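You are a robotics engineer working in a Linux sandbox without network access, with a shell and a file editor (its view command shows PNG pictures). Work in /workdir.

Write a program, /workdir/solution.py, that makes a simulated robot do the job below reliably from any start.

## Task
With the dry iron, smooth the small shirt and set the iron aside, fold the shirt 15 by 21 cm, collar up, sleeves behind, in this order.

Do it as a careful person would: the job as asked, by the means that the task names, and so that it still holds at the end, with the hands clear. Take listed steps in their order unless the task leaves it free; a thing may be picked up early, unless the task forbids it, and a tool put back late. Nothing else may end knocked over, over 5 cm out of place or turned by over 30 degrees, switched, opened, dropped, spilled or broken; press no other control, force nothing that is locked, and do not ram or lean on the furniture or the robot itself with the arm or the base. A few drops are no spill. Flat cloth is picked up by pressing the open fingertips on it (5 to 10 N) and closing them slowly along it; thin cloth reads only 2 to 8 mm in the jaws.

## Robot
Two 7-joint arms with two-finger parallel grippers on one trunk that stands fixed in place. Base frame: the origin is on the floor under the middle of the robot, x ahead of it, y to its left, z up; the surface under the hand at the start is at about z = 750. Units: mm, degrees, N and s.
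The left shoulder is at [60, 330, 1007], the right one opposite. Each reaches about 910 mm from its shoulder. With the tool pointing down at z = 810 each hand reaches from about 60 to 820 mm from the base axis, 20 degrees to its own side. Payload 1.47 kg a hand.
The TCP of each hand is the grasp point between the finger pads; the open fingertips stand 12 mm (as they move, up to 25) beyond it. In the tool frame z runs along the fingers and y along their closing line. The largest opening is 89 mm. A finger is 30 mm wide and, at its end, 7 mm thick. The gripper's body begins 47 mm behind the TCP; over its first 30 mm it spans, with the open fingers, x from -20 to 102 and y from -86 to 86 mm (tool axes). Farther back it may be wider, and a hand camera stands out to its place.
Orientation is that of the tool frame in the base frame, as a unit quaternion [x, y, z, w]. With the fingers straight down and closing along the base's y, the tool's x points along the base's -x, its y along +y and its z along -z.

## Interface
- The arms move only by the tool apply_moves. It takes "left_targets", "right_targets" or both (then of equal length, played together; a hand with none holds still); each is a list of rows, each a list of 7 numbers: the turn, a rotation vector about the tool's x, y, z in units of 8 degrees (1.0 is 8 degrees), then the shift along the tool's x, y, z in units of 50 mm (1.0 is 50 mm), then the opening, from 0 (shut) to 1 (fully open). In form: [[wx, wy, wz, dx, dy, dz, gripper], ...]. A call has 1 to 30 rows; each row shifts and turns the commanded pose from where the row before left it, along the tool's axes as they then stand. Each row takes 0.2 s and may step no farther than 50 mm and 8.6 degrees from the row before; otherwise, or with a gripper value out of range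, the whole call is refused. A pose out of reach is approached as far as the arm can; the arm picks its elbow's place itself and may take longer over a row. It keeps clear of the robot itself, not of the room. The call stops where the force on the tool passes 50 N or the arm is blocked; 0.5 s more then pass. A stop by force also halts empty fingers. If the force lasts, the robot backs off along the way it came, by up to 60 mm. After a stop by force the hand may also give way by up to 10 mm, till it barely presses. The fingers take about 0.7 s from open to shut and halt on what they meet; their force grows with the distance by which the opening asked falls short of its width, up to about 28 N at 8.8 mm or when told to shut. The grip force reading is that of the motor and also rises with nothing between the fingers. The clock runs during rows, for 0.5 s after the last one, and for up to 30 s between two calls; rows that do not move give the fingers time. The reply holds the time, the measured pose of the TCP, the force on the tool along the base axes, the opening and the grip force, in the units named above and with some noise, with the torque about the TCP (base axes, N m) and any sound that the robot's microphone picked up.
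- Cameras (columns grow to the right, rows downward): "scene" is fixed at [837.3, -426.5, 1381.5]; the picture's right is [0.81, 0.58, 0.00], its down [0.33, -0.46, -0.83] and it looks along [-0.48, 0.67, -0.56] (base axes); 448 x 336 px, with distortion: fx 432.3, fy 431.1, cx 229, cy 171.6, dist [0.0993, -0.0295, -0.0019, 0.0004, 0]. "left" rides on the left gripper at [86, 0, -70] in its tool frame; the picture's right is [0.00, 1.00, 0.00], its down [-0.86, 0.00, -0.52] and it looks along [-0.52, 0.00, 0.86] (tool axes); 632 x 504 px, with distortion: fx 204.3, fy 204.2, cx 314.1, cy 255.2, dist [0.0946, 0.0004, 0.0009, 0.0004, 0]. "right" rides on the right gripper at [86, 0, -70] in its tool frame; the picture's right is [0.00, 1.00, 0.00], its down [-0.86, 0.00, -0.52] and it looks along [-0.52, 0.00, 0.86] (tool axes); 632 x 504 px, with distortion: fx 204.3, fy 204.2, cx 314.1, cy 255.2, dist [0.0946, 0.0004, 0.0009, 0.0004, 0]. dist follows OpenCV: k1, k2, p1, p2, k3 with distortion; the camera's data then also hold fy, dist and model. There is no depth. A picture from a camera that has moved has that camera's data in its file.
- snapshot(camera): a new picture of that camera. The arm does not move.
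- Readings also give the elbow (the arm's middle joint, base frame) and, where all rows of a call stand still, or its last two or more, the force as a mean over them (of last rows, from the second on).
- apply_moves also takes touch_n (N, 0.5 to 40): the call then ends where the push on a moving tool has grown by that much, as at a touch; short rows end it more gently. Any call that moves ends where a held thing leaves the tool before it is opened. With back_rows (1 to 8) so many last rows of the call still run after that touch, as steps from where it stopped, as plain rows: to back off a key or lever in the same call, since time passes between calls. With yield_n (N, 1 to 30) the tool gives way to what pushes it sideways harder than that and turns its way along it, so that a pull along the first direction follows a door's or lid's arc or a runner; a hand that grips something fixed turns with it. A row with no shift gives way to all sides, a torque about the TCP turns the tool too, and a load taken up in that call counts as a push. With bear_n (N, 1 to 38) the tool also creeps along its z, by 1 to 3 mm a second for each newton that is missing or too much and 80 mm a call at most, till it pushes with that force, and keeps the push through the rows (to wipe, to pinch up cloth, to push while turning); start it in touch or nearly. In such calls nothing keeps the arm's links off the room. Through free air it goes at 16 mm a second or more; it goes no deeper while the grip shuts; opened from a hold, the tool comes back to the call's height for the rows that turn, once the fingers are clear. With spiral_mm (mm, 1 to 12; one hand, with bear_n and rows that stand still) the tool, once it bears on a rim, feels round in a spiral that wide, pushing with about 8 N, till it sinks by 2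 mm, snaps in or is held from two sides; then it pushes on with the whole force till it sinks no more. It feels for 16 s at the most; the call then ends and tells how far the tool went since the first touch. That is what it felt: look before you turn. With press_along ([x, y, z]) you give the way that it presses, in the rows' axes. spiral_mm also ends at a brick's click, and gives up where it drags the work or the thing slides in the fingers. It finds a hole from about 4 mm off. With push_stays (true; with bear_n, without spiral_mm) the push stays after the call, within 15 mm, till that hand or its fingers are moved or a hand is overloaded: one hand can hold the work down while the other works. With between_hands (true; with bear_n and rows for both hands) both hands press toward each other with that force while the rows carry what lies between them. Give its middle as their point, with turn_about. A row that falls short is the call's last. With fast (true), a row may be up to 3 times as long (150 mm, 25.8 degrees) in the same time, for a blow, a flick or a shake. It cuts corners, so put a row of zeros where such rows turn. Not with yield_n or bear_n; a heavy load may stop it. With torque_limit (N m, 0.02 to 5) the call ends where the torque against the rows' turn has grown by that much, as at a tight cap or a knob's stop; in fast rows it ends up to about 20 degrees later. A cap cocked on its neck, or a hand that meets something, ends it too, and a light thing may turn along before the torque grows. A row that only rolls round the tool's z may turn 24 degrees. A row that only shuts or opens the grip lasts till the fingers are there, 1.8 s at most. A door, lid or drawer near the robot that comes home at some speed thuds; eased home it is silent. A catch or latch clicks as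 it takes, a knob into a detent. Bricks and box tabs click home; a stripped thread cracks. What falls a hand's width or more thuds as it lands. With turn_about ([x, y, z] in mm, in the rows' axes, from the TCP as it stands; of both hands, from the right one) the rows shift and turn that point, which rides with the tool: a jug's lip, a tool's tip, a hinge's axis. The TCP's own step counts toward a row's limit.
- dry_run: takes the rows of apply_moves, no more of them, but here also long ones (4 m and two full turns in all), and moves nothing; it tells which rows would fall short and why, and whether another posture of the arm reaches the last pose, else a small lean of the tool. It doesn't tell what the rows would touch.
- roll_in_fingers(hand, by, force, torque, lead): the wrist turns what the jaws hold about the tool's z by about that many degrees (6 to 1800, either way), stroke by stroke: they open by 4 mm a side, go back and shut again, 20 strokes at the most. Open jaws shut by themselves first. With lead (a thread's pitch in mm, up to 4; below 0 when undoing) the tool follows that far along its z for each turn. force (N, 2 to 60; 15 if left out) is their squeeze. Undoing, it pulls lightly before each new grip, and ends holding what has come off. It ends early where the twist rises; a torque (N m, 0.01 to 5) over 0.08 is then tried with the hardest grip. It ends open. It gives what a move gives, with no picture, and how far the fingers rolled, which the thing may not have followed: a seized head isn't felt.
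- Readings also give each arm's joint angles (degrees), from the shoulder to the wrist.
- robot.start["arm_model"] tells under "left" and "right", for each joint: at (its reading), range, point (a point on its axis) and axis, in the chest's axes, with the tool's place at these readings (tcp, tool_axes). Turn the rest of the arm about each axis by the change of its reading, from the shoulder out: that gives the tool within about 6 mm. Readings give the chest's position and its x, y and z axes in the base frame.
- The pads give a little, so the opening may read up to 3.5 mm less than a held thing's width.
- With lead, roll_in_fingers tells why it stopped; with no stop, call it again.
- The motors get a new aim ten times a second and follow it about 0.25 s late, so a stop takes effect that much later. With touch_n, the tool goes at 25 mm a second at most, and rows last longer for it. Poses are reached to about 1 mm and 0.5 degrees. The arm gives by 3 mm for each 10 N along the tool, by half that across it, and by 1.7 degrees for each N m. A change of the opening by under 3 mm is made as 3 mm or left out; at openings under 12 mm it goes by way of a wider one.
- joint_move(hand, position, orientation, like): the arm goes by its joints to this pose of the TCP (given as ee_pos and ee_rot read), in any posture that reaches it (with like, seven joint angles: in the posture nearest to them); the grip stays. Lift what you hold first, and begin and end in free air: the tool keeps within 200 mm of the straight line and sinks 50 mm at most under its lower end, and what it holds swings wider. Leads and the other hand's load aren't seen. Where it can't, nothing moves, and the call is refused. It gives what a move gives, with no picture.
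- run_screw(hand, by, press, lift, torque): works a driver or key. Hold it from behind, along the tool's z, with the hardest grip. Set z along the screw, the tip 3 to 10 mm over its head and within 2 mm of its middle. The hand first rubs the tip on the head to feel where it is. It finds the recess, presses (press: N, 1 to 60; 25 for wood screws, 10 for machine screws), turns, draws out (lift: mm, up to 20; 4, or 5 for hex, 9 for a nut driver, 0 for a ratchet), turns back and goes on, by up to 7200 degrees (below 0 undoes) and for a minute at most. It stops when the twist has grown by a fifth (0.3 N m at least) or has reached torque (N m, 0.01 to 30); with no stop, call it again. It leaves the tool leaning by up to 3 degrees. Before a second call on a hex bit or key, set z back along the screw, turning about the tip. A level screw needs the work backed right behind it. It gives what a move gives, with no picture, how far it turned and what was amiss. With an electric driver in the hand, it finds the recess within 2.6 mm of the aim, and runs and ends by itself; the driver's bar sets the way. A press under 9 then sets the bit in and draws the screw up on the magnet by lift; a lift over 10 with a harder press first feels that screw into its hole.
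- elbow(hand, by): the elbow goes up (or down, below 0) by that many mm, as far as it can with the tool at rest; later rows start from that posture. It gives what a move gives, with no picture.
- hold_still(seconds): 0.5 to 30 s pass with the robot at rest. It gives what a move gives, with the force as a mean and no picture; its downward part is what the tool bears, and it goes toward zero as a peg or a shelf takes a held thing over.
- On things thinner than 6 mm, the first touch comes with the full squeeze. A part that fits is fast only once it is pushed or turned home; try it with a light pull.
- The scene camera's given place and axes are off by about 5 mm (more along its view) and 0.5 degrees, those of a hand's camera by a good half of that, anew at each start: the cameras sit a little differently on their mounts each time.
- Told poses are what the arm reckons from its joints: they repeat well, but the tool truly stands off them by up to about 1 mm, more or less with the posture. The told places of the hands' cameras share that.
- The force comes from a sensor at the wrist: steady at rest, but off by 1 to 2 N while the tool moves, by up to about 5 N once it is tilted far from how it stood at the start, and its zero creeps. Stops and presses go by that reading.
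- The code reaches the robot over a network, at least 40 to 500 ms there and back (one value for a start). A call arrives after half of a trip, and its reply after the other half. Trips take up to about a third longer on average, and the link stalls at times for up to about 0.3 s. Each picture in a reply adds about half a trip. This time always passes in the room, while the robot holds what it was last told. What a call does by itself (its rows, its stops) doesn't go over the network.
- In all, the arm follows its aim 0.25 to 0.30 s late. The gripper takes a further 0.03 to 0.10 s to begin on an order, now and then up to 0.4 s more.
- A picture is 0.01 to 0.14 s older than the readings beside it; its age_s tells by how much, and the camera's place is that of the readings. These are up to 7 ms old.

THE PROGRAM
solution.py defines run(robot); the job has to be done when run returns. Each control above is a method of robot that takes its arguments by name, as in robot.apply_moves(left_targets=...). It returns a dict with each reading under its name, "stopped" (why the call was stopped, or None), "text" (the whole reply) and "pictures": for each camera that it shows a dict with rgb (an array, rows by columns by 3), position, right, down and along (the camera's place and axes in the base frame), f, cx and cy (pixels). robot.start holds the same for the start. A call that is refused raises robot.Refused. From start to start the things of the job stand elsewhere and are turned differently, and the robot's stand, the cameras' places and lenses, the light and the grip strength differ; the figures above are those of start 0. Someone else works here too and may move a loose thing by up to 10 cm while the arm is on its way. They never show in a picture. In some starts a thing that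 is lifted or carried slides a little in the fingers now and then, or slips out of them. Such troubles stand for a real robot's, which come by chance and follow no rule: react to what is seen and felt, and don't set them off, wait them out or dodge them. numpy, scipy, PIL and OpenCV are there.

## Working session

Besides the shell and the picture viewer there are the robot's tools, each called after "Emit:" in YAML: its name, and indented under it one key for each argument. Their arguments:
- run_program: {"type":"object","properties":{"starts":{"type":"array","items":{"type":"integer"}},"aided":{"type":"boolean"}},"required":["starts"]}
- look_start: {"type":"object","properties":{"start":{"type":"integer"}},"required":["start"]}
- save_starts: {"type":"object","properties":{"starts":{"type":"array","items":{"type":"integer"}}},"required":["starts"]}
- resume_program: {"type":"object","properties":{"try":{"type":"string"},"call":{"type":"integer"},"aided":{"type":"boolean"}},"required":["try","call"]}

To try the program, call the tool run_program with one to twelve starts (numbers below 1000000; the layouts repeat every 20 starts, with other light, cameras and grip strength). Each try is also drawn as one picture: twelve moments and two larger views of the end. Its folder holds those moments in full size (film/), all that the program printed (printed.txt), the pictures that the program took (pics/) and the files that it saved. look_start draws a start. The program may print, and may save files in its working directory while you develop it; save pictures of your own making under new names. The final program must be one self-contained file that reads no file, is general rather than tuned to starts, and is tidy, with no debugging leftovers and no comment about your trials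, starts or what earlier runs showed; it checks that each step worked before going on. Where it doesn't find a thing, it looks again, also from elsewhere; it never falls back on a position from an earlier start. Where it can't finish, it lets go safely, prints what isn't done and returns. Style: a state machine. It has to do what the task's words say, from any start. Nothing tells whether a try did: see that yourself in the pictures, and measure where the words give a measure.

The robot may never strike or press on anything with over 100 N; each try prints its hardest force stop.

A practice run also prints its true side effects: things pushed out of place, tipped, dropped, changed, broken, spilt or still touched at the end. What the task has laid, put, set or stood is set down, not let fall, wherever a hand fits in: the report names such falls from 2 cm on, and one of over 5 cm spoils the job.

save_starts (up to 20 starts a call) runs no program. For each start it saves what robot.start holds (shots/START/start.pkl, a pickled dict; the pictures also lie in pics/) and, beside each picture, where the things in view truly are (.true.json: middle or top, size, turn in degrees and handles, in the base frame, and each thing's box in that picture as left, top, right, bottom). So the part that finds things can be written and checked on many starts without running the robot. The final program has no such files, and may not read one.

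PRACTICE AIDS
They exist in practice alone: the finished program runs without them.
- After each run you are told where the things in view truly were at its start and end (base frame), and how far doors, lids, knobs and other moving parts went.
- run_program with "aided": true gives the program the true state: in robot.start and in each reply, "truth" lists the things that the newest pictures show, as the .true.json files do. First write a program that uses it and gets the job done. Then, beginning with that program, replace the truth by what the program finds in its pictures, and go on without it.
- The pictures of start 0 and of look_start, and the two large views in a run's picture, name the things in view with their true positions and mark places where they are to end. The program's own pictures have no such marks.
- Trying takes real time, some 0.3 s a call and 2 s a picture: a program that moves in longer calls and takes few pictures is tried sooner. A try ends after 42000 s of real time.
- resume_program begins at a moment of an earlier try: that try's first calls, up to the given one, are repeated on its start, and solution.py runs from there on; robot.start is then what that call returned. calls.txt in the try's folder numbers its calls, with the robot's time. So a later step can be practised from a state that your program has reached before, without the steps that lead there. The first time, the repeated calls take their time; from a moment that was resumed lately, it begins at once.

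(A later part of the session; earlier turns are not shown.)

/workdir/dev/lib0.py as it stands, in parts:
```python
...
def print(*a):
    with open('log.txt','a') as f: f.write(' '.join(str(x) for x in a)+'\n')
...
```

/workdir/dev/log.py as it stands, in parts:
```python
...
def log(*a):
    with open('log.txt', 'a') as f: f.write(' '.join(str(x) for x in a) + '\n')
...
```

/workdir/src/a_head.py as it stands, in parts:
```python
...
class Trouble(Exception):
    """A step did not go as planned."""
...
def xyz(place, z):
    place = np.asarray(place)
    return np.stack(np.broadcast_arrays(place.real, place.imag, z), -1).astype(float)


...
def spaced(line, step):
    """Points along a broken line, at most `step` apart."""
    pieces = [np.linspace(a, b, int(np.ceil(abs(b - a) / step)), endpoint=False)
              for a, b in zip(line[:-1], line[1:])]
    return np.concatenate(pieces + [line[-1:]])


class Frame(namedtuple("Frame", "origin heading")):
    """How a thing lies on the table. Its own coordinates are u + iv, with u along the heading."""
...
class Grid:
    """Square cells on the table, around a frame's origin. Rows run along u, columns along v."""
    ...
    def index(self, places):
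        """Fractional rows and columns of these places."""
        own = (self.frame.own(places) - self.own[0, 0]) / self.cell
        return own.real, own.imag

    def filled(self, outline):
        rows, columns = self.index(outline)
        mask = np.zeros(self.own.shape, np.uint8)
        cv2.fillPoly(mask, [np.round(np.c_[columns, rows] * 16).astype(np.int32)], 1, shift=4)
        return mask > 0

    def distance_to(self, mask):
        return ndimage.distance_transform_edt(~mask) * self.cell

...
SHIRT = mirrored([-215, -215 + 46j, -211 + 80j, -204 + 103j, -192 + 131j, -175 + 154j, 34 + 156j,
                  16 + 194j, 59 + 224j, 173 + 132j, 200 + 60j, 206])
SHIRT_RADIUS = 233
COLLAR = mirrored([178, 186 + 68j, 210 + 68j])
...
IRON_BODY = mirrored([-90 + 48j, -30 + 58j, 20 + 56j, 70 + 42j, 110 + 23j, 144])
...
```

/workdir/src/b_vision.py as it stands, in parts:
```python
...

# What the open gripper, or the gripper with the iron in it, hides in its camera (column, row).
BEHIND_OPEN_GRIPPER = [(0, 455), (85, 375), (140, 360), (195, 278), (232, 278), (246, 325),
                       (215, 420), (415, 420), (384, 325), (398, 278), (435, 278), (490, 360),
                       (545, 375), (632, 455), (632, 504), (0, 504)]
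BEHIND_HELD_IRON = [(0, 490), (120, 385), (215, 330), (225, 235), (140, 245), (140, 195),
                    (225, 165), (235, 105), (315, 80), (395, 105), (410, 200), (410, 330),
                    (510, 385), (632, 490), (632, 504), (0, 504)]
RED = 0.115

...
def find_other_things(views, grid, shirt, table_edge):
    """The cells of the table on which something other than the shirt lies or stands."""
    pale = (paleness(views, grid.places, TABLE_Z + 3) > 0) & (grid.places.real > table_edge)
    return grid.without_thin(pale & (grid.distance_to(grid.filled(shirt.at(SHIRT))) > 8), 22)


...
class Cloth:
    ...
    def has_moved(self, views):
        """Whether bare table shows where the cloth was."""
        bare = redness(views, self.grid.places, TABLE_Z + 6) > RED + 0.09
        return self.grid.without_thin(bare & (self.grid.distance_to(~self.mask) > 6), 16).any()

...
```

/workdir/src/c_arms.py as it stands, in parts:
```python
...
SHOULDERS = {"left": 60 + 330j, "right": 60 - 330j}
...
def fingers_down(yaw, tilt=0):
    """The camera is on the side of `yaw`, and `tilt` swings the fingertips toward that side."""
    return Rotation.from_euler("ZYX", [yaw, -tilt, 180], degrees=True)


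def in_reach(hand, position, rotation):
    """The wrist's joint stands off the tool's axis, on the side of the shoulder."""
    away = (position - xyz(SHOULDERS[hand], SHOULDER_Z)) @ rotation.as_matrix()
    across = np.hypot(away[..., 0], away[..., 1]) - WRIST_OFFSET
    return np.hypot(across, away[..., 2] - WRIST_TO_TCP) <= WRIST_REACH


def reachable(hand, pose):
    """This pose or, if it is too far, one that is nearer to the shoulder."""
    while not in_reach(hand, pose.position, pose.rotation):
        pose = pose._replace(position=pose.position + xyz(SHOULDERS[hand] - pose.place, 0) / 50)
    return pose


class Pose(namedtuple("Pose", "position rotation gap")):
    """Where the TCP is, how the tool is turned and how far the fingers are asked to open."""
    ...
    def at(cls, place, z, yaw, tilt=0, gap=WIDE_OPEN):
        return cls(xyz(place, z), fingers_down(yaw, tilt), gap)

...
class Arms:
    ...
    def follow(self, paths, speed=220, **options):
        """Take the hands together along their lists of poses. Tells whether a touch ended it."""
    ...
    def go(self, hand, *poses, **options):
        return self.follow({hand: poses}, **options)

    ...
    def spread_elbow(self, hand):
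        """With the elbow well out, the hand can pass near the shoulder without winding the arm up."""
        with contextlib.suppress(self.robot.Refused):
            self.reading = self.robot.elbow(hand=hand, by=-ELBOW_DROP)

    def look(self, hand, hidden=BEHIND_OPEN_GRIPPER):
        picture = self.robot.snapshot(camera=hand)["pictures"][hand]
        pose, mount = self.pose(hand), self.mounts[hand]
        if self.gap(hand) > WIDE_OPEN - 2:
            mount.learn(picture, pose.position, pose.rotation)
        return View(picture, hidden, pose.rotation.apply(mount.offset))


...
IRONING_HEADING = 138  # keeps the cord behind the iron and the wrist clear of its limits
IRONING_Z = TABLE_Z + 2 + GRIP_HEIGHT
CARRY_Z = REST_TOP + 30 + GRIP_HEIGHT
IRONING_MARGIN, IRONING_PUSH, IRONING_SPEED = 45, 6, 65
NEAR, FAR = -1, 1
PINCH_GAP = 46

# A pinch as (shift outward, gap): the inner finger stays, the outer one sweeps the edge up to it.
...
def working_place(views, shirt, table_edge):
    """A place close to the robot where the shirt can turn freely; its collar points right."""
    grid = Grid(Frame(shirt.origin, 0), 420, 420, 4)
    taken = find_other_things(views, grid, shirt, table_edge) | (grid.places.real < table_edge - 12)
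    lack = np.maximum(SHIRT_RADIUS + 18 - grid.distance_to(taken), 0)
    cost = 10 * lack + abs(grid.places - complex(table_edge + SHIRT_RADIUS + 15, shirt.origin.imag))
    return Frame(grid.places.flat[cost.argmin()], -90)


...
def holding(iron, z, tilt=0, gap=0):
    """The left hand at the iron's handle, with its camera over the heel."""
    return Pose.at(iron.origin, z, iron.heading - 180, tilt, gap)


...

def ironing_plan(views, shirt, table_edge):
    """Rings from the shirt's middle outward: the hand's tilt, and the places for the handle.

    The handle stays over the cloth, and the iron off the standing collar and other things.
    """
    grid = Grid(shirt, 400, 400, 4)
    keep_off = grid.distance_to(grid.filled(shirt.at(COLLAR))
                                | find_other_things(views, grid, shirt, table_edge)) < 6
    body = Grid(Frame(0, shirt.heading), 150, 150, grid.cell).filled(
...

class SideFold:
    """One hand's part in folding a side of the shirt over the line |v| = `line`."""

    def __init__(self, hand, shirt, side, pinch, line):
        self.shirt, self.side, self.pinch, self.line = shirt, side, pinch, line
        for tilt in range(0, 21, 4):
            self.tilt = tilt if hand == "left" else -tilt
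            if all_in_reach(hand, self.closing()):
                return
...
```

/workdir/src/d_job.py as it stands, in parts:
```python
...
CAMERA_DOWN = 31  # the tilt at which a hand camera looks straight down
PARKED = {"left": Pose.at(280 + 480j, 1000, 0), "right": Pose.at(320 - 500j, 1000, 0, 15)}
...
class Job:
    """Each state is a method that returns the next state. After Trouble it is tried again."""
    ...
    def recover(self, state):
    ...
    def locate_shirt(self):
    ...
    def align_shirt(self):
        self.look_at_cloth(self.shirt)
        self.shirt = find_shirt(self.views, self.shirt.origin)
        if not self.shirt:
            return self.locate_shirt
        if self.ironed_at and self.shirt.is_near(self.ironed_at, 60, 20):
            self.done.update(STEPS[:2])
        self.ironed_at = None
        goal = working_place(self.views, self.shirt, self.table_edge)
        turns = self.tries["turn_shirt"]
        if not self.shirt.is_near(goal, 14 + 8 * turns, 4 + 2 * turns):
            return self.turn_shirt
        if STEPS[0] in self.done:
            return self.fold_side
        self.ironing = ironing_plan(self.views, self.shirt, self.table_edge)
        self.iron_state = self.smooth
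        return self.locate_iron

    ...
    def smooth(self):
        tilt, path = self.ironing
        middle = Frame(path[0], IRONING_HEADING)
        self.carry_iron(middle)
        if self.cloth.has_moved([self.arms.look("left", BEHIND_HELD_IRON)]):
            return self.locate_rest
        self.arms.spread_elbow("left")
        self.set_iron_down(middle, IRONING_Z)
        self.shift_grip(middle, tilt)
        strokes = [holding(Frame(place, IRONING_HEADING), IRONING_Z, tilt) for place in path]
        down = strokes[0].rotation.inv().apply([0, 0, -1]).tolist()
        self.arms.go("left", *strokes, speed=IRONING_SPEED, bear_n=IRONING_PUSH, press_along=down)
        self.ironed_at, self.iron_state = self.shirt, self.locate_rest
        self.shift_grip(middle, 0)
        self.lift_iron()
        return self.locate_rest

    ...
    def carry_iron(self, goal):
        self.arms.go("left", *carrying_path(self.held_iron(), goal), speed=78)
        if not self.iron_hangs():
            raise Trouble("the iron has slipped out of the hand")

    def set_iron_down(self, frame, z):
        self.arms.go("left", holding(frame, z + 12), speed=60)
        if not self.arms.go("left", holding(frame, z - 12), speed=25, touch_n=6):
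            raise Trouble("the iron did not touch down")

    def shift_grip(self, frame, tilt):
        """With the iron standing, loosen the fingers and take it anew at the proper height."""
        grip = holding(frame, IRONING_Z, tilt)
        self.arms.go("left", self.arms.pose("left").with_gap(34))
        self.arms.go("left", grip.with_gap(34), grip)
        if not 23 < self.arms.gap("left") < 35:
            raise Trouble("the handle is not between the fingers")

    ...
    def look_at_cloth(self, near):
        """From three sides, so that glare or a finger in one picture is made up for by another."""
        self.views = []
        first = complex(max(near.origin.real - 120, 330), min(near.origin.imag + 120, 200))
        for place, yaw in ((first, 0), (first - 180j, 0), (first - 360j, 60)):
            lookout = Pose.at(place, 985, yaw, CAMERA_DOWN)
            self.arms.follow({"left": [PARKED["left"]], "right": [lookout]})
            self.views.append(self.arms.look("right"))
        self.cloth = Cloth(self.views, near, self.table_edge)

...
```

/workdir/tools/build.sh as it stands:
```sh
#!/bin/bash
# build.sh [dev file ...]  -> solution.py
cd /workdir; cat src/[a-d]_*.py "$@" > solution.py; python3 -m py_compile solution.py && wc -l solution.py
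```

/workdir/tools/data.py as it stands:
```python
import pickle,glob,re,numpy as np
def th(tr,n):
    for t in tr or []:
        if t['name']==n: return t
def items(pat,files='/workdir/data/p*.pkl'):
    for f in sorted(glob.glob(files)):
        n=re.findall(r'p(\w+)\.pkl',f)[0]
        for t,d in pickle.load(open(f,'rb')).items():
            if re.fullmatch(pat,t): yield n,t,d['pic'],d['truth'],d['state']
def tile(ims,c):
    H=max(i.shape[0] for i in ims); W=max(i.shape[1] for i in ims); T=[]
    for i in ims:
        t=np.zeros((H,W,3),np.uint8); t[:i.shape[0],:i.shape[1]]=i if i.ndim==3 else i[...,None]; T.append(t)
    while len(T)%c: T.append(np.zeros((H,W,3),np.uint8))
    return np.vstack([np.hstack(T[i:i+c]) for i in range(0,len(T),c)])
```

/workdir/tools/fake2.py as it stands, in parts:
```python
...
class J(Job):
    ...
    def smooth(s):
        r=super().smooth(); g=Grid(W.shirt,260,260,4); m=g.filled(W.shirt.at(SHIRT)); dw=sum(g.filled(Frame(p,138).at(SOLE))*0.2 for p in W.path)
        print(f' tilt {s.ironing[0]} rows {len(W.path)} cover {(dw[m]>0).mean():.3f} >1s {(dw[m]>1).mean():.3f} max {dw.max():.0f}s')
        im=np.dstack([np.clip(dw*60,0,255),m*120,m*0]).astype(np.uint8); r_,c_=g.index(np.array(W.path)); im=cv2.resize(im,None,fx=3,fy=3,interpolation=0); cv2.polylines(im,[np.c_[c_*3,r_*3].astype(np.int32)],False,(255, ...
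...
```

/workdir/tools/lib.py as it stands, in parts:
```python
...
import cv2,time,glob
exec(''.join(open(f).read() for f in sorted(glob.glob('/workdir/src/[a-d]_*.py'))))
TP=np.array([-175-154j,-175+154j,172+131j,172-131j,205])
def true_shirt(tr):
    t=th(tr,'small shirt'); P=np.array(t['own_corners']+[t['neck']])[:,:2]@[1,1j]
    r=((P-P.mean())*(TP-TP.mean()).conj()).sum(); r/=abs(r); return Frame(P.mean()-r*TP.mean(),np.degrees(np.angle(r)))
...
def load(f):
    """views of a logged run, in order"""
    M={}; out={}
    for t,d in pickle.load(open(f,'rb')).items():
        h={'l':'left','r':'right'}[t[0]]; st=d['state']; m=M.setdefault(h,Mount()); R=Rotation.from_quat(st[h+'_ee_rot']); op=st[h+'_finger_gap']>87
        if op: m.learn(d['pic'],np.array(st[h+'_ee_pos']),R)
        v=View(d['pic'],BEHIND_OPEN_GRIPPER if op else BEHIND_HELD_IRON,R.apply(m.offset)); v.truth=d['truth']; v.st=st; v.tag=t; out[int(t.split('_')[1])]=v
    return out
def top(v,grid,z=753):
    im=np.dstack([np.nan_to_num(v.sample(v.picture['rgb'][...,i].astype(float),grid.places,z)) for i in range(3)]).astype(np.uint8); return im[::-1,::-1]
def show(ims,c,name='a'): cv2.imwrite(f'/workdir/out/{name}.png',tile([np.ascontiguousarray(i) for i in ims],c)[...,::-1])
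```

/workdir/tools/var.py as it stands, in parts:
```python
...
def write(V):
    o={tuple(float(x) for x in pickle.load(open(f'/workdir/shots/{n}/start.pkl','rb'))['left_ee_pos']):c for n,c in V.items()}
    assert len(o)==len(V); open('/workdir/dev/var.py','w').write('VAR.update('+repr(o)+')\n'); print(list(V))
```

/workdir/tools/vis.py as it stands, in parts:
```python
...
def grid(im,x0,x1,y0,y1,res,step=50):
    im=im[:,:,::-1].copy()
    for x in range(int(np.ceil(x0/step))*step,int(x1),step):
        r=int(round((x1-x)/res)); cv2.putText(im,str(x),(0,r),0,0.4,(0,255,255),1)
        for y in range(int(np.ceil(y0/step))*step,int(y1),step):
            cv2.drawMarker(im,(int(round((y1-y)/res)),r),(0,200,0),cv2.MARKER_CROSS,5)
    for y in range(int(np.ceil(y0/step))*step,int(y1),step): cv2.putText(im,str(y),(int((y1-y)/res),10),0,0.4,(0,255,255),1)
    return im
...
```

```bash
cd /workdir; cat > /tmp/a.py <<'E'
exec(open('/workdir/tools/lib.py').read())
V=load('data/r14_15.pkl'); print([(k,v.tag) for k,v in V.items()])
ks=list(V)
for k in (ks[1],ks[-1]):
    print(k); 
    for t in V[k].truth: print('  ',json.dumps(t)[:600])
a=[k for k in ks if 'align' in V[k].tag]
ims=[]
for k in (a[3],a[6]):
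    T=true_shirt(V[k].truth); ims.append(top(V[k],Grid(T,250,250,0.8)))
show(ims,2)
E
python3 /tmp/a.py; cat runs/014_start15/printed.txt; ls runs/014_start15
```

```text
[(3, 'r_3_locate_shirt'), (5, 'r_5_align_shirt'), (7, 'r_7_align_shirt'), (9, 'r_9_align_shirt'), (13, 'l_13_turn_shirt'), (14, 'r_14_turn_shirt'), (20, 'r_20_align_shirt'), (22, 'r_22_align_shirt'), (24, 'r_24_align_shirt'), (27, 'l_27_locate_iron'), (31, 'l_31_take_iron'), (36, 'l_36_smooth'), (52, 'l_52_locate_rest'), (59, 'l_59_put_iron'), (63, 'r_63_align_shirt'), (65, 'r_65_align_shirt'), (67, 'r_67_align_shirt'), (71, 'l_71_turn_shirt'), (72, 'r_72_turn_shirt'), (78, 'r_78_align_shirt'), (80, 'r_80_align_shirt'), (82, 'r_82_align_shirt'), (86, 'l_86_turn_shirt'), (87, 'r_87_turn_shirt'), (93, 'r_93_align_shirt'), (95, 'r_95_align_shirt'), (97, 'r_97_align_shirt'), (101, 'l_101_turn_shirt'), (102, 'r_102_turn_shirt'), (108, 'r_108_align_shirt'), (110, 'r_110_align_shirt'), (112, 'r_112_align_shirt'), (116, 'l_116_fold_side'), (117, 'r_117_fold_side'), (126, 'r_126_inspect_side'), (128, 'r_128_inspect_side'), (130, 'r_130_inspect_side'), (134, 'l_134_fold_side'), (135, 'r_135_fold_side'), (143, 'r_143_inspect_side'), (145, 'r_145_inspect_side'), (147, 'r_147_inspect_side'), (151, 'l_151_fold_in_half'), (160, 'r_160_inspect_packet'), (162, 'r_162_inspect_packet'), (164, 'r_164_inspect_packet')]
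5
   {"name": "dry iron", "centre": [718.0, 401.0, 816.0], "size": [230.0, 115.0, 113.0], "yaw": 0.0, "tilt": 0, "foot_top_z": [759.0, 872.0], "handles": [[694.0, 402.0, 861.0]]}
   {"name": "small shirt", "centre": [604.0, 31.0, 752.0], "corners": [[796.0, 125.0, 754.0], [406.0, 160.0, 751.0], [428.0, -125.0, 751.0], [688.0, -182.0, 755.0]], "top_z": 777.0, "own_corners": [[445.0, -145.0, 751.0], [406.0, 160.0, 751.0], [753.0, 183.0, 752.0], [787.0, -78.0, 753.0]], "lies_open": 1.0, "neck": [803.0, 56.0, 756.0]}
   {"name": "heat dial of the iron", "centre": [766.0, 402.0, 876.0], "moves": "turns", "axis": [0.0, 0.0, 1.0], "pivot": [766.0, 402.0, 871.0], "now": 270.0, "shut_open": [0.0, 270.0]}
   {"name": "iron rest", "centre": [718.0, 400.0, 755.0], "size": [135.0, 235.0, 10.0], "yaw": -88.0, "tilt": 0, "foot_top_z": [750.0, 759.0]}
   {"name": "socket switch", "centre": [668.0, 522.0, 797.0], "moves": "turns", "axis": [0.0, 1.0, 0.0], "pivot": [668.0, 522.0, 795.0], "now": 11.0, "shut_open": [-11.0, 11.0]}
164
   {"name": "dry iron", "centre": [714.0, 403.0, 816.0], "size": [230.0, 115.0, 113.0], "yaw": -1.0, "tilt": 0, "foot_top_z": [760.0, 872.0], "handles": [[690.0, 405.0, 861.0]]}
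   {"name": "small shirt", "centre": [479.0, 142.0, 763.0], "corners": [[548.0, 56.0, 757.0], [554.0, 264.0, 751.0], [411.0, 267.0, 751.0], [408.0, 54.0, 757.0]], "top_z": 792.0, "own_corners": [[480.0, 229.0, 764.0], [503.0, 228.0, 758.0], [506.0, 192.0, 757.0], [474.0, 201.0, 764.0]], "lies_open": 0.27, "neck": [474.0, 225.0, 780.0]}
   {"name": "ironing basin", "centre": [458.0, -502.0, 780.0], "size": [290.0, 220.0, 60.0], "yaw": -91.0, "tilt": 0, "foot_top_z": [750.0, 810.0]}
   {"name": "socket switch", "centre": [668.0, 522.0, 797.0], "moves": "turns", "axis": [0.0, 1.0, 0.0], "pivot": [668.0, 522.0, 795.0], "now": 11.0, "shut_open": [-11.0, 11.0]}
turn_shirt: the shirt has been moved
The shirt measures 149 by 220 mm.
calls.txt
film
film.png
log.txt
pics
pics.pkl
printed.txt
solution.py
```

View /workdir/out/a.png

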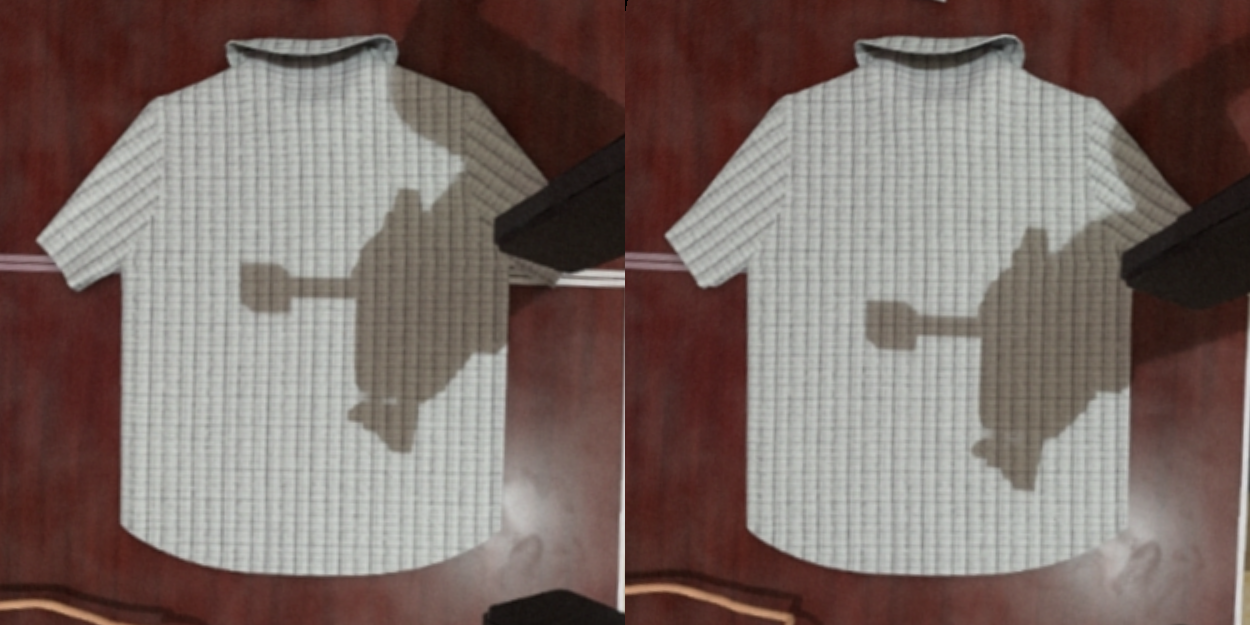

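```bash
cd /workdir; cp -r src /workdir/data/src_run14; python3 - <<'E'
import re
def sub(f,a,b,c=1):
    s=open(f).read(); assert s.count(a)>=1,(f,a); assert c!=1 or s.count(a)==1,(f,a,s.count(a)); open(f,'w').write(s.replace(a,b))
V,A,J='src/b_vision.py','src/c_arms.py','src/d_job.py'
sub(V,'''# What the open gripper, or the gripper with the iron in it, hides in its camera (column, row).
''','''# What the gripper hides in its own camera (column, row).
''')
sub(V,'''BEHIND_HELD_IRON =''','''BEHIND_SHUT_GRIPPER = [(0, 490), (120, 390), (225, 345), (288, 258), (342, 258), (405, 345),
                       (510, 390), (632, 490), (632, 504), (0, 504)]
BEHIND_HELD_IRON =''')
sub(V,'RED = 0.115','RED = 0.1')
sub(A,'''    def look(self, hand, hidden=BEHIND_OPEN_GRIPPER):''','''    def look(self, hand, hidden=BEHIND_OPEN_GRIPPER):''')
sub(A,'''    """A place close to the robot where the shirt can turn freely; its collar points right."""''','''    """A place near the robot where the shirt can turn freely and the left arm has room to iron."""''')
sub(A,'''    cost = 10 * lack + abs(grid.places - complex(table_edge + SHIRT_RADIUS + 15, shirt.origin.imag))
    return Frame(grid.places.flat[cost.argmin()], -90)''','''    cramp = np.maximum(ARM_ROOM - abs(grid.places - SHOULDERS["left"]), 0)
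    handy = complex(table_edge + SHIRT_RADIUS + 15, shirt.origin.imag)
    return Frame(grid.places.flat[np.argmin(10 * lack + 3 * cramp + abs(grid.places - handy))], -90)''')
sub(A,'''NEAR, FAR = -1, 1''','''ARM_ROOM = 620  # from the left shoulder to the shirt's middle
NEAR, FAR = -1, 1''')
sub(J,'''        """From three sides, so that glare or a finger in one picture is made up for by another."""
        self.views = []
        first = complex(max(near.origin.real - 120, 330), min(near.origin.imag + 120, 200))
        for place, yaw in ((first, 0), (first - 180j, 0), (first - 360j, 60)):
            lookout = Pose.at(place, 985, yaw, CAMERA_DOWN)
            self.arms.follow({"left": [PARKED["left"]], "right": [lookout]})
            self.views.append(self.arms.look("right"))''','''        """From two sides, so that each picture makes up for the glare in the other."""
        self.views = []
        first = complex(max(near.origin.real - 130, 330), min(near.origin.imag + 130, 200))
        for place in (first, first - 280j):
            lookout = reachable("right", Pose.at(place, 985, 0, CAMERA_DOWN, gap=0))
            self.arms.follow({"left": [PARKED["left"]], "right": [lookout]})
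            self.views.append(self.arms.look("right", BEHIND_SHUT_GRIPPER))''')
sub(J,'''goal, 14 + 8 * turns, 4 + 2 * turns''','''goal, 22 + 8 * turns, 5 + 2 * turns''')
E
cat > dev/look.py <<'E'
def main(robot):
    j = Job(robot); s = j.locate_shirt()
    for i in range(4):
        try: s = s()
        except Trouble as e: print(e); s = j.recover(s)
        log('goal', working_place(j.views, j.shirt, j.table_edge), j.table_edge)
        if s == j.locate_iron: break
        if s == j.turn_shirt: j.tries['turn_shirt'] += 0
        if s == j.align_shirt: j.tries['turn_shirt'] += 1
    print(s.__name__)
E
python3 tools/fake2.py 0 2 8 18 2>&1 | cut -c1-260; tools/build.sh dev/log.py dev/look.py
```

```text
0 (498, -21, 189)  goal (88+20j) edge -249 tilt 30 rows 185 cover 0.952 >1s 0.909 max 12s
 line 70 drag 178 tilt [0, 0] line 73 drag 0 tilt [0, 0] half left 0 -1,0,-0.0
The shirt measures 144 by 204 mm.
   calls 109 t 248 cpu 4 near {'left': (288, [286.0, 152.0, 784.0]), 'right': (286, [322.0, -325.0, 996.0])} far 680
2 (448, -120, 175)  goal (60+20j) edge -246 tilt 20 rows 185 cover 0.952 >1s 0.909 max 12s
 line 70 drag 150 tilt [0, 0] line 71 drag 0 tilt [0, 0] half right 5 -1,-1,0.1
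The shirt measures 146 by 202 mm.
   calls 108 t 240 cpu 4 near {'left': (323, [304.0, 349.0, 977.0]), 'right': (205, [174.0, -161.0, 784.0])} far 713
8 (548, 30, 170)  goal (64+20j) edge -249 tilt 30 rows 185 cover 0.952 >1s 0.909 max 12s
 line 70 drag 154 tilt [0, 0] line 71 drag 0 tilt [0, 0] half left 0 -1,-1,-0.1
The shirt measures 148 by 202 mm.
   calls 109 t 247 cpu 4 near {'left': (304, [336.0, 203.0, 784.0]), 'right': (286, [322.0, -325.0, 996.0])} far 691
18 (654, 29, 12)  goal (4+20j) edge -246 tilt 30 rows 183 cover 0.950 >1s 0.906 max 12s
 line 70 drag 152 tilt [0, 0] line 71 drag 0 tilt [0, -8] half left 0 -1,-1,-0.1
The shirt measures 144 by 202 mm.
   calls 109 t 247 cpu 3 near {'left': (349, [384.0, 202.0, 784.0]), 'right': (294, [334.0, -325.0, 996.0])} far 718
1182 solution.py
```

```bash
cd /workdir; cat > tools/ed.py <<'E'
def sub(f,a,b,c=1):
    s=open(f).read(); assert s.count(a)>=1,(f,a); assert c!=1 or s.count(a)==1,(f,a,s.count(a)); open(f,'w').write(s.replace(a,b))
def between(f,a,b,new):
    s=open(f).read(); i=s.index(a); j=s.index(b,i); open(f,'w').write(s[:i]+new+s[j:])
H,V,A,J=['/workdir/src/'+x for x in ('a_head.py','b_vision.py','c_arms.py','d_job.py')]
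E
python3 - <<'E'
exec(open('tools/ed.py').read())
sub(A,'ARM_ROOM = 620','ARM_ROOM = 590')
between(A,'def ironing_plan','class SideFold','''def ironing_rim(views, shirt, table_edge):
    """Where the iron is set down, and the places round about at which its strokes end.

    The handle stays over the cloth, and the iron off the standing collar and other things.
    """
    grid = Grid(shirt, 400, 400, 4)
    keep_off = grid.distance_to(grid.filled(shirt.at(COLLAR))
                                | find_other_things(views, grid, shirt, table_edge)) < 6
    body = Grid(Frame(0, shirt.heading), 150, 150, grid.cell).filled(
        Frame(0, IRONING_HEADING).at(IRON_BODY))
    free = ((cv2.dilate(keep_off.astype(np.uint8), body.astype(np.uint8)) == 0)
            & (grid.distance_to(~grid.filled(shirt.at(SHIRT))) > IRONING_MARGIN)
            & can_iron(grid.places, IRONING_TILTS[-1]))
    landing = grid.distance_to(~free) * in_reach("left", xyz(grid.places, CARRY_Z), fingers_down(0))
    if landing.max() < 20:
        raise Trouble("there is no room to iron the shirt")
    rims, _ = cv2.findContours(free.astype(np.uint8), cv2.RETR_EXTERNAL, cv2.CHAIN_APPROX_NONE)
    columns, rows = cv2.approxPolyDP(max(rims, key=len), 3, True)[:, 0].T
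    corners = grid.places[rows, columns]
    return grid.places.flat[landing.argmax()], spaced(np.r_[corners, corners[0]], STROKE_SPACING)[1:]


def can_iron(places, tilt):
    return in_reach("left", xyz(places, IRONING_Z), fingers_down(IRONING_HEADING - 180, tilt))


def ironing_rounds(middle, ends):
    """Strokes outward and back, which do not catch the cloth's edge: (tilt, path) for each round.

    The near ones are made with the hand upright; it tilts on the handle to reach the far ones.
    """
    near = can_iron(ends, 0)
    rounds = []
    for group in (ends[near], ends[~near]):
        if len(group):
            tilt = min(IRONING_TILTS, key=lambda tilt: (~can_iron(group, tilt)).sum())
            group = group[np.argsort(np.angle((group - middle) / (group.mean() - middle + 0.1)))]
            strokes = middle + np.outer(group - middle, STROKE)
            rounds.append((tilt, [*strokes.flat, middle]))
    return rounds


''')
sub(A,'''IRONING_MARGIN, IRONING_PUSH, IRONING_SPEED = 45, 6, 65
''','''IRONING_MARGIN, IRONING_PUSH, IRONING_SPEED = 45, 6, 65
IRONING_TILTS = (0, 10, 20, 30)
STROKE_SPACING, STROKE = 110, (0.5, 1, 0.5)
''')
sub(J,'self.ironing = ironing_plan(','self.ironing = ironing_rim(')
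between(J,'        tilt, path = self.ironing','        self.ironed_at, self.iron_state','''        middle = Frame(self.ironing[0], IRONING_HEADING)
        self.carry_iron(middle)
        if self.cloth.has_moved([self.arms.look("left", BEHIND_HELD_IRON)]):
            return self.locate_rest
        self.arms.spread_elbow("left")
        self.set_iron_down(middle, IRONING_Z)
        for tilt, path in ironing_rounds(*self.ironing):
            self.shift_grip(middle, tilt)
            strokes = [holding(Frame(place, IRONING_HEADING), IRONING_Z, tilt) for place in path]
            down = strokes[0].rotation.inv().apply([0, 0, -1]).tolist()
            self.arms.go("left", *strokes, speed=IRONING_SPEED, bear_n=IRONING_PUSH,
                         press_along=down)
''')
sub('tools/fake2.py',"tilt {s.ironing[0]}","tilt {[(t,len(p)//3) for t,p in ironing_rounds(*s.ironing)]}")
E
python3 tools/fake2.py 0 2 5 8 11 14 18 13 2>&1 | grep -v -e ^The -e '^ line' | cut -c1-200
```

```text
0 (498, -21, 189)  goal (52+20j) edge -249 tilt [(0, 13), (20, 2)] rows 263 cover 0.941 >1s 0.874 max 17s
   calls 114 t 265 cpu 3 near {'left': (288, [286.0, 152.0, 784.0]), 'right': (286, [322.0, -325.0, 996.0])} far 712
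2 (448, -120, 175)  goal (16+20j) edge -246 tilt [(0, 13), (20, 2)] rows 263 cover 0.941 >1s 0.874 max 17s
   calls 113 t 259 cpu 3 near {'left': (321, [300.0, 317.0, 977.0]), 'right': (205, [174.0, -161.0, 784.0])} far 703
5 (654, -120, -10)  goal (-0+16j) edge -246 tilt [(0, 6), (30, 7)] rows 226 cover 0.881 >1s 0.781 max 17s
   calls 111 t 251 cpu 3 near {'left': (349, [315.0, 414.0, 988.0]), 'right': (279, [376.0, -254.0, 985.0])} far 716
8 (548, 30, 170)  goal (32+20j) edge -249 tilt [(0, 13), (20, 2)] rows 263 cover 0.941 >1s 0.874 max 17s
   calls 114 t 266 cpu 3 near {'left': (304, [336.0, 203.0, 784.0]), 'right': (286, [322.0, -325.0, 996.0])} far 714
11 (548, -170, 180)  goal 20j edge -249 tilt [(0, 9), (30, 5)] rows 245 cover 0.929 >1s 0.847 max 16s
   calls 112 t 255 cpu 3 near {'left': (335, [313.0, 357.0, 984.0]), 'right': (240, [330.0, -300.0, 985.0])} far 708
14 (598, -120, 170)  goal (4+20j) edge -246 tilt [(0, 9), (30, 4)] rows 229 cover 0.929 >1s 0.834 max 15s
   calls 112 t 253 cpu 3 near {'left': (343, [309.0, 403.0, 989.0]), 'right': (257, [340.0, -250.0, 985.0])} far 716
18 (654, 29, 12)  goal (4+20j) edge -246 tilt [(0, 9), (30, 6)] rows 256 cover 0.938 >1s 0.868 max 16s
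   calls 114 t 266 cpu 3 near {'left': (349, [384.0, 202.0, 784.0]), 'right': (294, [334.0, -325.0, 996.0])} far 718
13 (504, -120, 10)  goal (-0+20j) edge -249 tilt [(0, 12), (20, 3)] rows 263 cover 0.941 >1s 0.874 max 17s
   calls 113 t 259 cpu 2 near {'left': (336, [311.0, 381.0, 983.0]), 'right': (240, [230.0, -161.0, 784.0])} far 710
```

View /workdir/out/a.png

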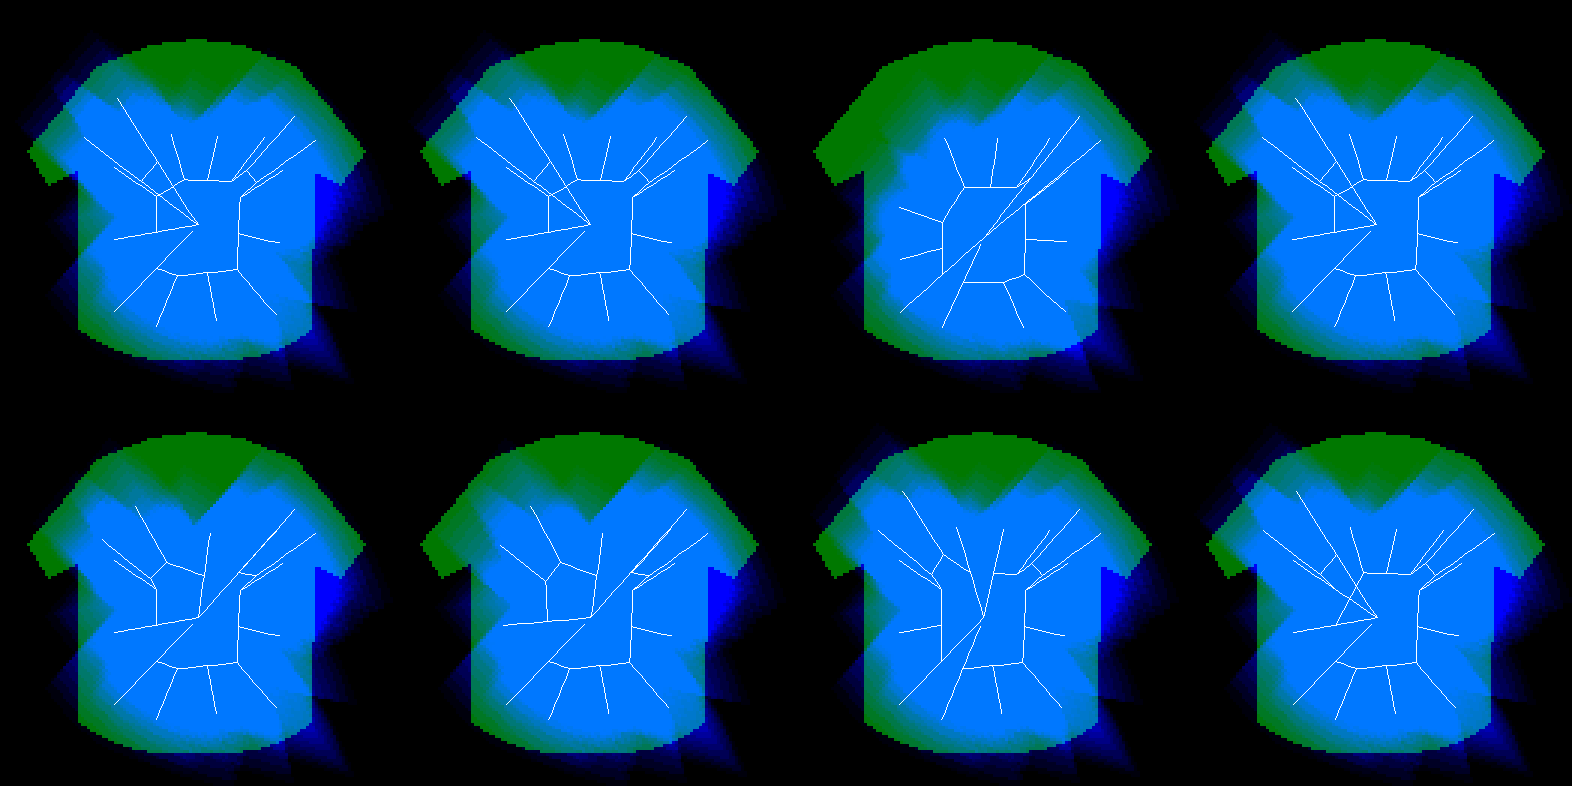

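```bash
cd /workdir; tools/build.sh dev/log.py dev/look.py
```

```text
1195 solution.py
```

Emit:
run_program:
  starts: [220,222,225,228,231,238,239,233]
  aided: true

```text
start 220: the program ran to its end; ended at 36 s after 20 calls; force stops 0; side effects: none; picture: runs/015_start220/film.png
truly, at the start (base frame, mm): dry iron middle [618.0, 350.0, 816.0], turned 0.0 degrees; small shirt middle [498.0, -21.0, 752.0], its own corners (two of the hem, then the upper outer ends) [[651.0, 159.0, 751.0], [699.0, -144.0, 751.0], [352.0, -177.0, 753.0], [311.0, 83.0, 753.0]], the middle of its top edge [299.0, -52.0, 756.0], 100% lying open
truly, at the end (base frame, mm): dry iron middle [618.0, 350.0, 816.0], turned 0.0 degrees; small shirt middle [553.0, -2.0, 752.0], its own corners (two of the hem, then the upper outer ends) [[402.0, 179.0, 751.0], [709.0, 173.0, 751.0], [682.0, -170.0, 751.0], [421.0, -168.0, 752.0]], the middle of its top edge [552.0, -200.0, 756.0], 100% lying open; socket switch middle [568.0, 472.0, 797.0], turned to 11.0 degrees (shut -11.0, open 11.0); iron plug middle [635.0, 472.0, 800.0], turned 0.0 degrees; handkerchief middle [626.0, -376.0, 751.0], its own corners [[501.0, -245.0, 751.0], [492.0, -483.0, 752.0], [734.0, -496.0, 752.0], [744.0, -259.0, 751.0]], 100% lying open; heat dial of the iron middle [666.0, 352.0, 876.0], turned to 270.0 degrees (shut 0.0, open 270.0); ironing basin middle [369.0, -535.0, 780.0], turned -91.0 degrees; iron rest middle [618.0, 350.0, 755.0], turned -88.0 degrees
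truly, parts that move: socket switch turns from -11 (shut) to 11 (open) degrees: 11 at the start, 11 to 11 on the way, 11 at the end; heat dial of the iron turns from 0 (shut) to 270 (open) degrees: 270 at the start, 270 to 270 on the way, 270 at the end
locate_iron

start 222: the program ran to its end; ended at 54 s after 29 calls; force stops 0; side effects: none; picture: runs/015_start222/film.png
truly, at the start (base frame, mm): dry iron middle [568.0, 250.0, 816.0], turned 0.0 degrees; small shirt middle [448.0, -120.0, 752.0], its own corners (two of the hem, then the upper outer ends) [[632.0, 27.0, 751.0], [621.0, -280.0, 752.0], [275.0, -245.0, 753.0], [284.0, 17.0, 753.0]], the middle of its top edge [247.0, -113.0, 756.0], 100% lying open; heat dial of the iron middle [616.0, 252.0, 876.0], turned to 270.0 degrees (shut 0.0, open 270.0); socket switch middle [518.0, 372.0, 797.0], turned to 11.0 degrees (shut -11.0, open 11.0); iron plug middle [585.0, 372.0, 800.0], turned 0.0 degrees; iron rest middle [568.0, 250.0, 755.0], turned -88.0 degrees; plastic hanger middle [700.0, 558.0, 1147.0], turned -90.0 degrees
truly, at the end (base frame, mm): dry iron middle [568.0, 250.0, 816.0], turned 0.0 degrees; small shirt middle [540.0, -104.0, 752.0], its own corners (two of the hem, then the upper outer ends) [[389.0, 76.0, 751.0], [693.0, 74.0, 751.0], [668.0, -273.0, 751.0], [411.0, -270.0, 751.0]], the middle of its top edge [539.0, -302.0, 756.0], 100% lying open; heat dial of the iron middle [616.0, 252.0, 876.0], turned to 270.0 degrees (shut 0.0, open 270.0); iron rest middle [568.0, 250.0, 755.0], turned -88.0 degrees; handkerchief middle [576.0, -476.0, 751.0], its own corners [[451.0, -345.0, 751.0], [442.0, -583.0, 752.0], [684.0, -596.0, 752.0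], [694.0, -359.0, 751.0]], 100% lying open; socket switch middle [518.0, 372.0, 797.0], turned to 11.0 degrees (shut -11.0, open 11.0); iron plug middle [585.0, 372.0, 800.0], turned 0.0 degrees
truly, parts that move: heat dial of the iron turns from 0 (shut) to 270 (open) degrees: 270 at the start, 270 to 270 on the way, 270 at the end; socket switch turns from -11 (shut) to 11 (open) degrees: 11 at the start, 11 to 11 on the way, 11 at the end
align_shirt

start 225: the program ran to its end; ended at 61 s after 29 calls; force stops 0; side effects: none; picture: runs/015_start225/film.png
truly, at the start (base frame, mm): dry iron middle [768.0, 250.0, 816.0], turned 0.0 degrees; small shirt middle [654.0, -120.0, 752.0], its own corners (two of the hem, then the upper outer ends) [[509.0, -306.0, 751.0], [447.0, -5.0, 751.0], [792.0, 43.0, 754.0], [845.0, -215.0, 754.0]], the middle of its top edge [850.0, -79.0, 756.0], 100% lying open; handkerchief middle [776.0, -476.0, 751.0], its own corners [[651.0, -345.0, 751.0], [642.0, -583.0, 752.0], [884.0, -596.0, 752.0], [894.0, -359.0, 751.0]], 100% lying open
truly, at the end (base frame, mm): dry iron middle [768.0, 250.0, 816.0], turned 0.0 degrees; small shirt middle [726.0, -99.0, 752.0], its own corners (two of the hem, then the upper outer ends) [[576.0, 79.0, 751.0], [878.0, 81.0, 751.0], [857.0, -264.0, 751.0], [597.0, -268.0, 752.0]], the middle of its top edge [727.0, -298.0, 756.0], 100% lying open; heat dial of the iron middle [816.0, 252.0, 876.0], turned to 270.0 degrees (shut 0.0, open 270.0); iron rest middle [768.0, 250.0, 755.0], turned -88.0 degrees; handkerchief middle [776.0, -476.0, 751.0], its own corners [[651.0, -345.0, 751.0], [642.0, -583.0, 752.0], [884.0, -596.0, 752.0], [894.0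, -359.0, 751.0]], 100% lying open; socket switch middle [718.0, 372.0, 797.0], turned to 11.0 degrees (shut -11.0, open 11.0); iron plug middle [785.0, 372.0, 800.0], turned 0.0 degrees
truly, parts that move: heat dial of the iron turns from 0 (shut) to 270 (open) degrees: 270 at the start, 270 to 270 on the way, 270 at the end; socket switch turns from -11 (shut) to 11 (open) degrees: 11 at the start, 11 to 11 on the way, 11 at the end
align_shirt

start 228: the program ran to its end; ended at 56 s after 29 calls; force stops 0; side effects: none; picture: runs/015_start228/film.png
truly, at the start (base frame, mm): dry iron middle [668.0, 400.0, 816.0], turned 0.0 degrees; small shirt middle [548.0, 30.0, 752.0], its own corners (two of the hem, then the upper outer ends) [[733.0, 176.0, 751.0], [721.0, -131.0, 751.0], [374.0, -95.0, 753.0], [385.0, 168.0, 754.0]], the middle of its top edge [347.0, 38.0, 756.0], 100% lying open; socket switch middle [618.0, 522.0, 797.0], turned to 11.0 degrees (shut -11.0, open 11.0); heat dial of the iron middle [716.0, 402.0, 876.0], turned to 270.0 degrees (shut 0.0, open 270.0); iron plug middle [685.0, 522.0, 800.0], turned 0.0 degrees; iron rest middle [668.0, 400.0, 755.0], turned -88.0 degrees; handkerchief middle [676.0, -326.0, 751.0], its own corners [[551.0, -195.0, 751.0], [542.0, -433.0, 752.0], [784.0, -446.0, 752.0], [794.0, -209.0, 751.0]], 100% lying open
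truly, at the end (base frame, mm): dry iron middle [668.0, 400.0, 816.0], turned 0.0 degrees; small shirt middle [641.0, 50.0, 752.0], its own corners (two of the hem, then the upper outer ends) [[488.0, 228.0, 751.0], [793.0, 229.0, 751.0], [770.0, -118.0, 751.0], [513.0, -118.0, 751.0]], the middle of its top edge [641.0, -149.0, 756.0], 100% lying open; heat dial of the iron middle [716.0, 402.0, 876.0], turned to 270.0 degrees (shut 0.0, open 270.0); iron rest middle [668.0, 400.0, 755.0], turned -88.0 degrees; handkerchief middle [676.0, -326.0, 751.0], its own corners [[551.0, -195.0, 751.0], [542.0, -433.0, 752.0], [784.0, -446.0, 752.0], [794.0, -209.0, 751.0]], 100% lying open; socket switch middle [618.0, 522.0, 797.0], turned to 11.0 degrees (shut -11.0, open 11.0); iron plug middle [685.0, 522.0, 800.0], turned 0.0 degrees
truly, parts that move: socket switch turns from -11 (shut) to 11 (open) degrees: 11 at the start, 11 to 11 on the way, 11 at the end; heat dial of the iron turns from 0 (shut) to 270 (open) degrees: 270 at the start, 270 to 270 on the way, 270 at the end
align_shirt

start 231: the program ran to its end; ended at 55 s after 29 calls; force stops 0; side effects: none; picture: runs/015_start231/film.png
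truly, at the start (base frame, mm): dry iron middle [668.0, 200.0, 816.0], turned 0.0 degrees; small shirt middle [548.0, -170.0, 752.0], its own corners (two of the hem, then the upper outer ends) [[727.0, -17.0, 751.0], [727.0, -324.0, 751.0], [379.0, -301.0, 753.0], [380.0, -38.0, 753.0]], the middle of its top edge [347.0, -170.0, 756.0], 100% lying open
truly, at the end (base frame, mm): dry iron middle [668.0, 200.0, 816.0], turned 0.0 degrees; small shirt middle [630.0, -153.0, 752.0], its own corners (two of the hem, then the upper outer ends) [[479.0, 28.0, 751.0], [783.0, 25.0, 751.0], [758.0, -322.0, 751.0], [499.0, -319.0, 751.0]], the middle of its top edge [628.0, -352.0, 756.0], 100% lying open; heat dial of the iron middle [716.0, 202.0, 876.0], turned to 270.0 degrees (shut 0.0, open 270.0); iron rest middle [668.0, 200.0, 755.0], turned -88.0 degrees; handkerchief middle [676.0, -526.0, 751.0], its own corners [[551.0, -395.0, 751.0], [542.0, -633.0, 752.0], [784.0, -646.0, 752.0], [794.0, -409.0, 751.0]], 100% lying open; socket switch middle [618.0, 322.0, 797.0], turned to 11.0 degrees (shut -11.0, open 11.0); iron plug middle [685.0, 322.0, 800.0], turned 0.0 degrees
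truly, parts that move: socket switch turns from -11 (shut) to 11 (open) degrees: 11 at the start, 11 to 11 on the way, 11 at the end; heat dial of the iron turns from 0 (shut) to 270 (open) degrees: 270 at the start, 270 to 270 on the way, 270 at the end
align_shirt

start 238: the program ran to its end; ended at 58 s after 29 calls; force stops 0; side effects: none; picture: runs/015_start238/film.png
truly, at the start (base frame, mm): dry iron middle [768.0, 400.0, 816.0], turned 0.0 degrees; small shirt middle [654.0, 29.0, 752.0], its own corners (two of the hem, then the upper outer ends) [[449.0, -89.0, 751.0], [505.0, 213.0, 751.0], [843.0, 128.0, 753.0], [795.0, -130.0, 753.0]], the middle of its top edge [851.0, -7.0, 756.0], 100% lying open
truly, at the end (base frame, mm): dry iron middle [768.0, 400.0, 816.0], turned 0.0 degrees; small shirt middle [730.0, 47.0, 752.0], its own corners (two of the hem, then the upper outer ends) [[578.0, 226.0, 751.0], [881.0, 227.0, 751.0], [861.0, -120.0, 751.0], [600.0, -122.0, 752.0]], the middle of its top edge [731.0, -154.0, 756.0], 100% lying open; heat dial of the iron middle [816.0, 402.0, 876.0], turned to 270.0 degrees (shut 0.0, open 270.0); iron rest middle [768.0, 400.0, 755.0], turned -88.0 degrees; handkerchief middle [776.0, -326.0, 751.0], its own corners [[651.0, -195.0, 751.0], [642.0, -433.0, 752.0], [884.0, -446.0, 752.0], [894.0, -209.0, 751.0]], 100% lying open; socket switch middle [718.0, 522.0, 797.0], turned to 11.0 degrees (shut -11.0, open 11.0); iron plug middle [785.0, 522.0, 800.0], turned 0.0 degrees
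truly, parts that move: heat dial of the iron turns from 0 (shut) to 270 (open) degrees: 270 at the start, 270 to 270 on the way, 270 at the end; socket switch turns from -11 (shut) to 11 (open) degrees: 11 at the start, 11 to 11 on the way, 11 at the end
align_shirt

start 239: the program ran to its end; ended at 61 s after 29 calls; force stops 0; side effects: none; picture: runs/015_start239/film.png
truly, at the start (base frame, mm): dry iron middle [618.0, 350.0, 816.0], turned 0.0 degrees; small shirt middle [504.0, -20.0, 752.0], its own corners (two of the hem, then the upper outer ends) [[337.0, -187.0, 751.0], [313.0, 119.0, 751.0], [661.0, 124.0, 753.0], [681.0, -138.0, 754.0]], the middle of its top edge [704.0, -4.0, 756.0], 100% lying open; socket switch middle [568.0, 472.0, 797.0], turned to 11.0 degrees (shut -11.0, open 11.0); heat dial of the iron middle [666.0, 352.0, 876.0], turned to 270.0 degrees (shut 0.0, open 270.0); iron plug middle [635.0, 472.0, 800.0], turned 0.0 degrees; iron rest middle [618.0, 350.0, 755.0], turned -88.0 degrees; handkerchief middle [626.0, -376.0, 751.0], its own corners [[501.0, -245.0, 751.0], [492.0, -483.0, 752.0], [734.0, -496.0, 752.0], [744.0, -259.0, 751.0]], 100% lying open
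truly, at the end (base frame, mm): dry iron middle [618.0, 350.0, 816.0], turned 0.0 degrees; small shirt middle [584.0, 0.0, 752.0], its own corners (two of the hem, then the upper outer ends) [[431.0, 177.0, 751.0], [734.0, 181.0, 751.0], [716.0, -165.0, 751.0], [456.0, -169.0, 751.0]], the middle of its top edge [586.0, -199.0, 756.0], 100% lying open; heat dial of the iron middle [666.0, 352.0, 876.0], turned to 270.0 degrees (shut 0.0, open 270.0); iron rest middle [618.0, 350.0, 755.0], turned -88.0 degrees; handkerchief middle [626.0, -376.0, 751.0], its own corners [[501.0, -245.0, 751.0], [492.0, -483.0, 752.0], [734.0, -496.0, 752.0], [744.0, -259.0, 751.0]], 100% lying open; iron plug middle [635.0, 472.0, 800.0], turned 0.0 degrees
truly, parts that move: socket switch turns from -11 (shut) to 11 (open) degrees: 11 at the start, 11 to 11 on the way, 11 at the end; heat dial of the iron turns from 0 (shut) to 270 (open) degrees: 270 at the start, 270 to 270 on the way, 270 at the end
align_shirt

start 233: the program ran to its end; ended at 52 s after 29 calls; force stops 0; side effects: none; picture: runs/015_start233/film.png
truly, at the start (base frame, mm): dry iron middle [618.0, 250.0, 816.0], turned 0.0 degrees; small shirt middle [504.0, -120.0, 752.0], its own corners (two of the hem, then the upper outer ends) [[333.0, -284.0, 751.0], [315.0, 23.0, 751.0], [663.0, 21.0, 753.0], [679.0, -241.0, 754.0]], the middle of its top edge [704.0, -108.0, 756.0], 100% lying open; heat dial of the iron middle [666.0, 252.0, 876.0], turned to 270.0 degrees (shut 0.0, open 270.0); plastic hanger middle [750.0, 558.0, 1147.0], turned -90.0 degrees
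truly, at the end (base frame, mm): dry iron middle [618.0, 250.0, 816.0], turned 0.0 degrees; small shirt middle [581.0, -96.0, 752.0], its own corners (two of the hem, then the upper outer ends) [[428.0, 83.0, 751.0], [730.0, 85.0, 751.0], [712.0, -262.0, 751.0], [452.0, -265.0, 752.0]], the middle of its top edge [582.0, -296.0, 756.0], 100% lying open; heat dial of the iron middle [666.0, 252.0, 876.0], turned to 270.0 degrees (shut 0.0, open 270.0); iron rest middle [618.0, 250.0, 755.0], turned -88.0 degrees; handkerchief middle [626.0, -476.0, 751.0], its own corners [[501.0, -345.0, 751.0], [492.0, -583.0, 752.0], [734.0, -596.0, 752.0], [744.0, -359.0, 751.0]], 100% lying open; socket switch middle [568.0, 372.0, 797.0], turned to 11.0 degrees (shut -11.0, open 11.0); iron plug middle [635.0, 372.0, 800.0], turned 0.0 degrees
truly, parts that move: heat dial of the iron turns from 0 (shut) to 270 (open) degrees: 270 at the start, 270 to 270 on the way, 270 at the end; socket switch turns from -11 (shut) to 11 (open) degrees: 11 at the start, 11 to 11 on the way, 11 at the end
align_shirt
```

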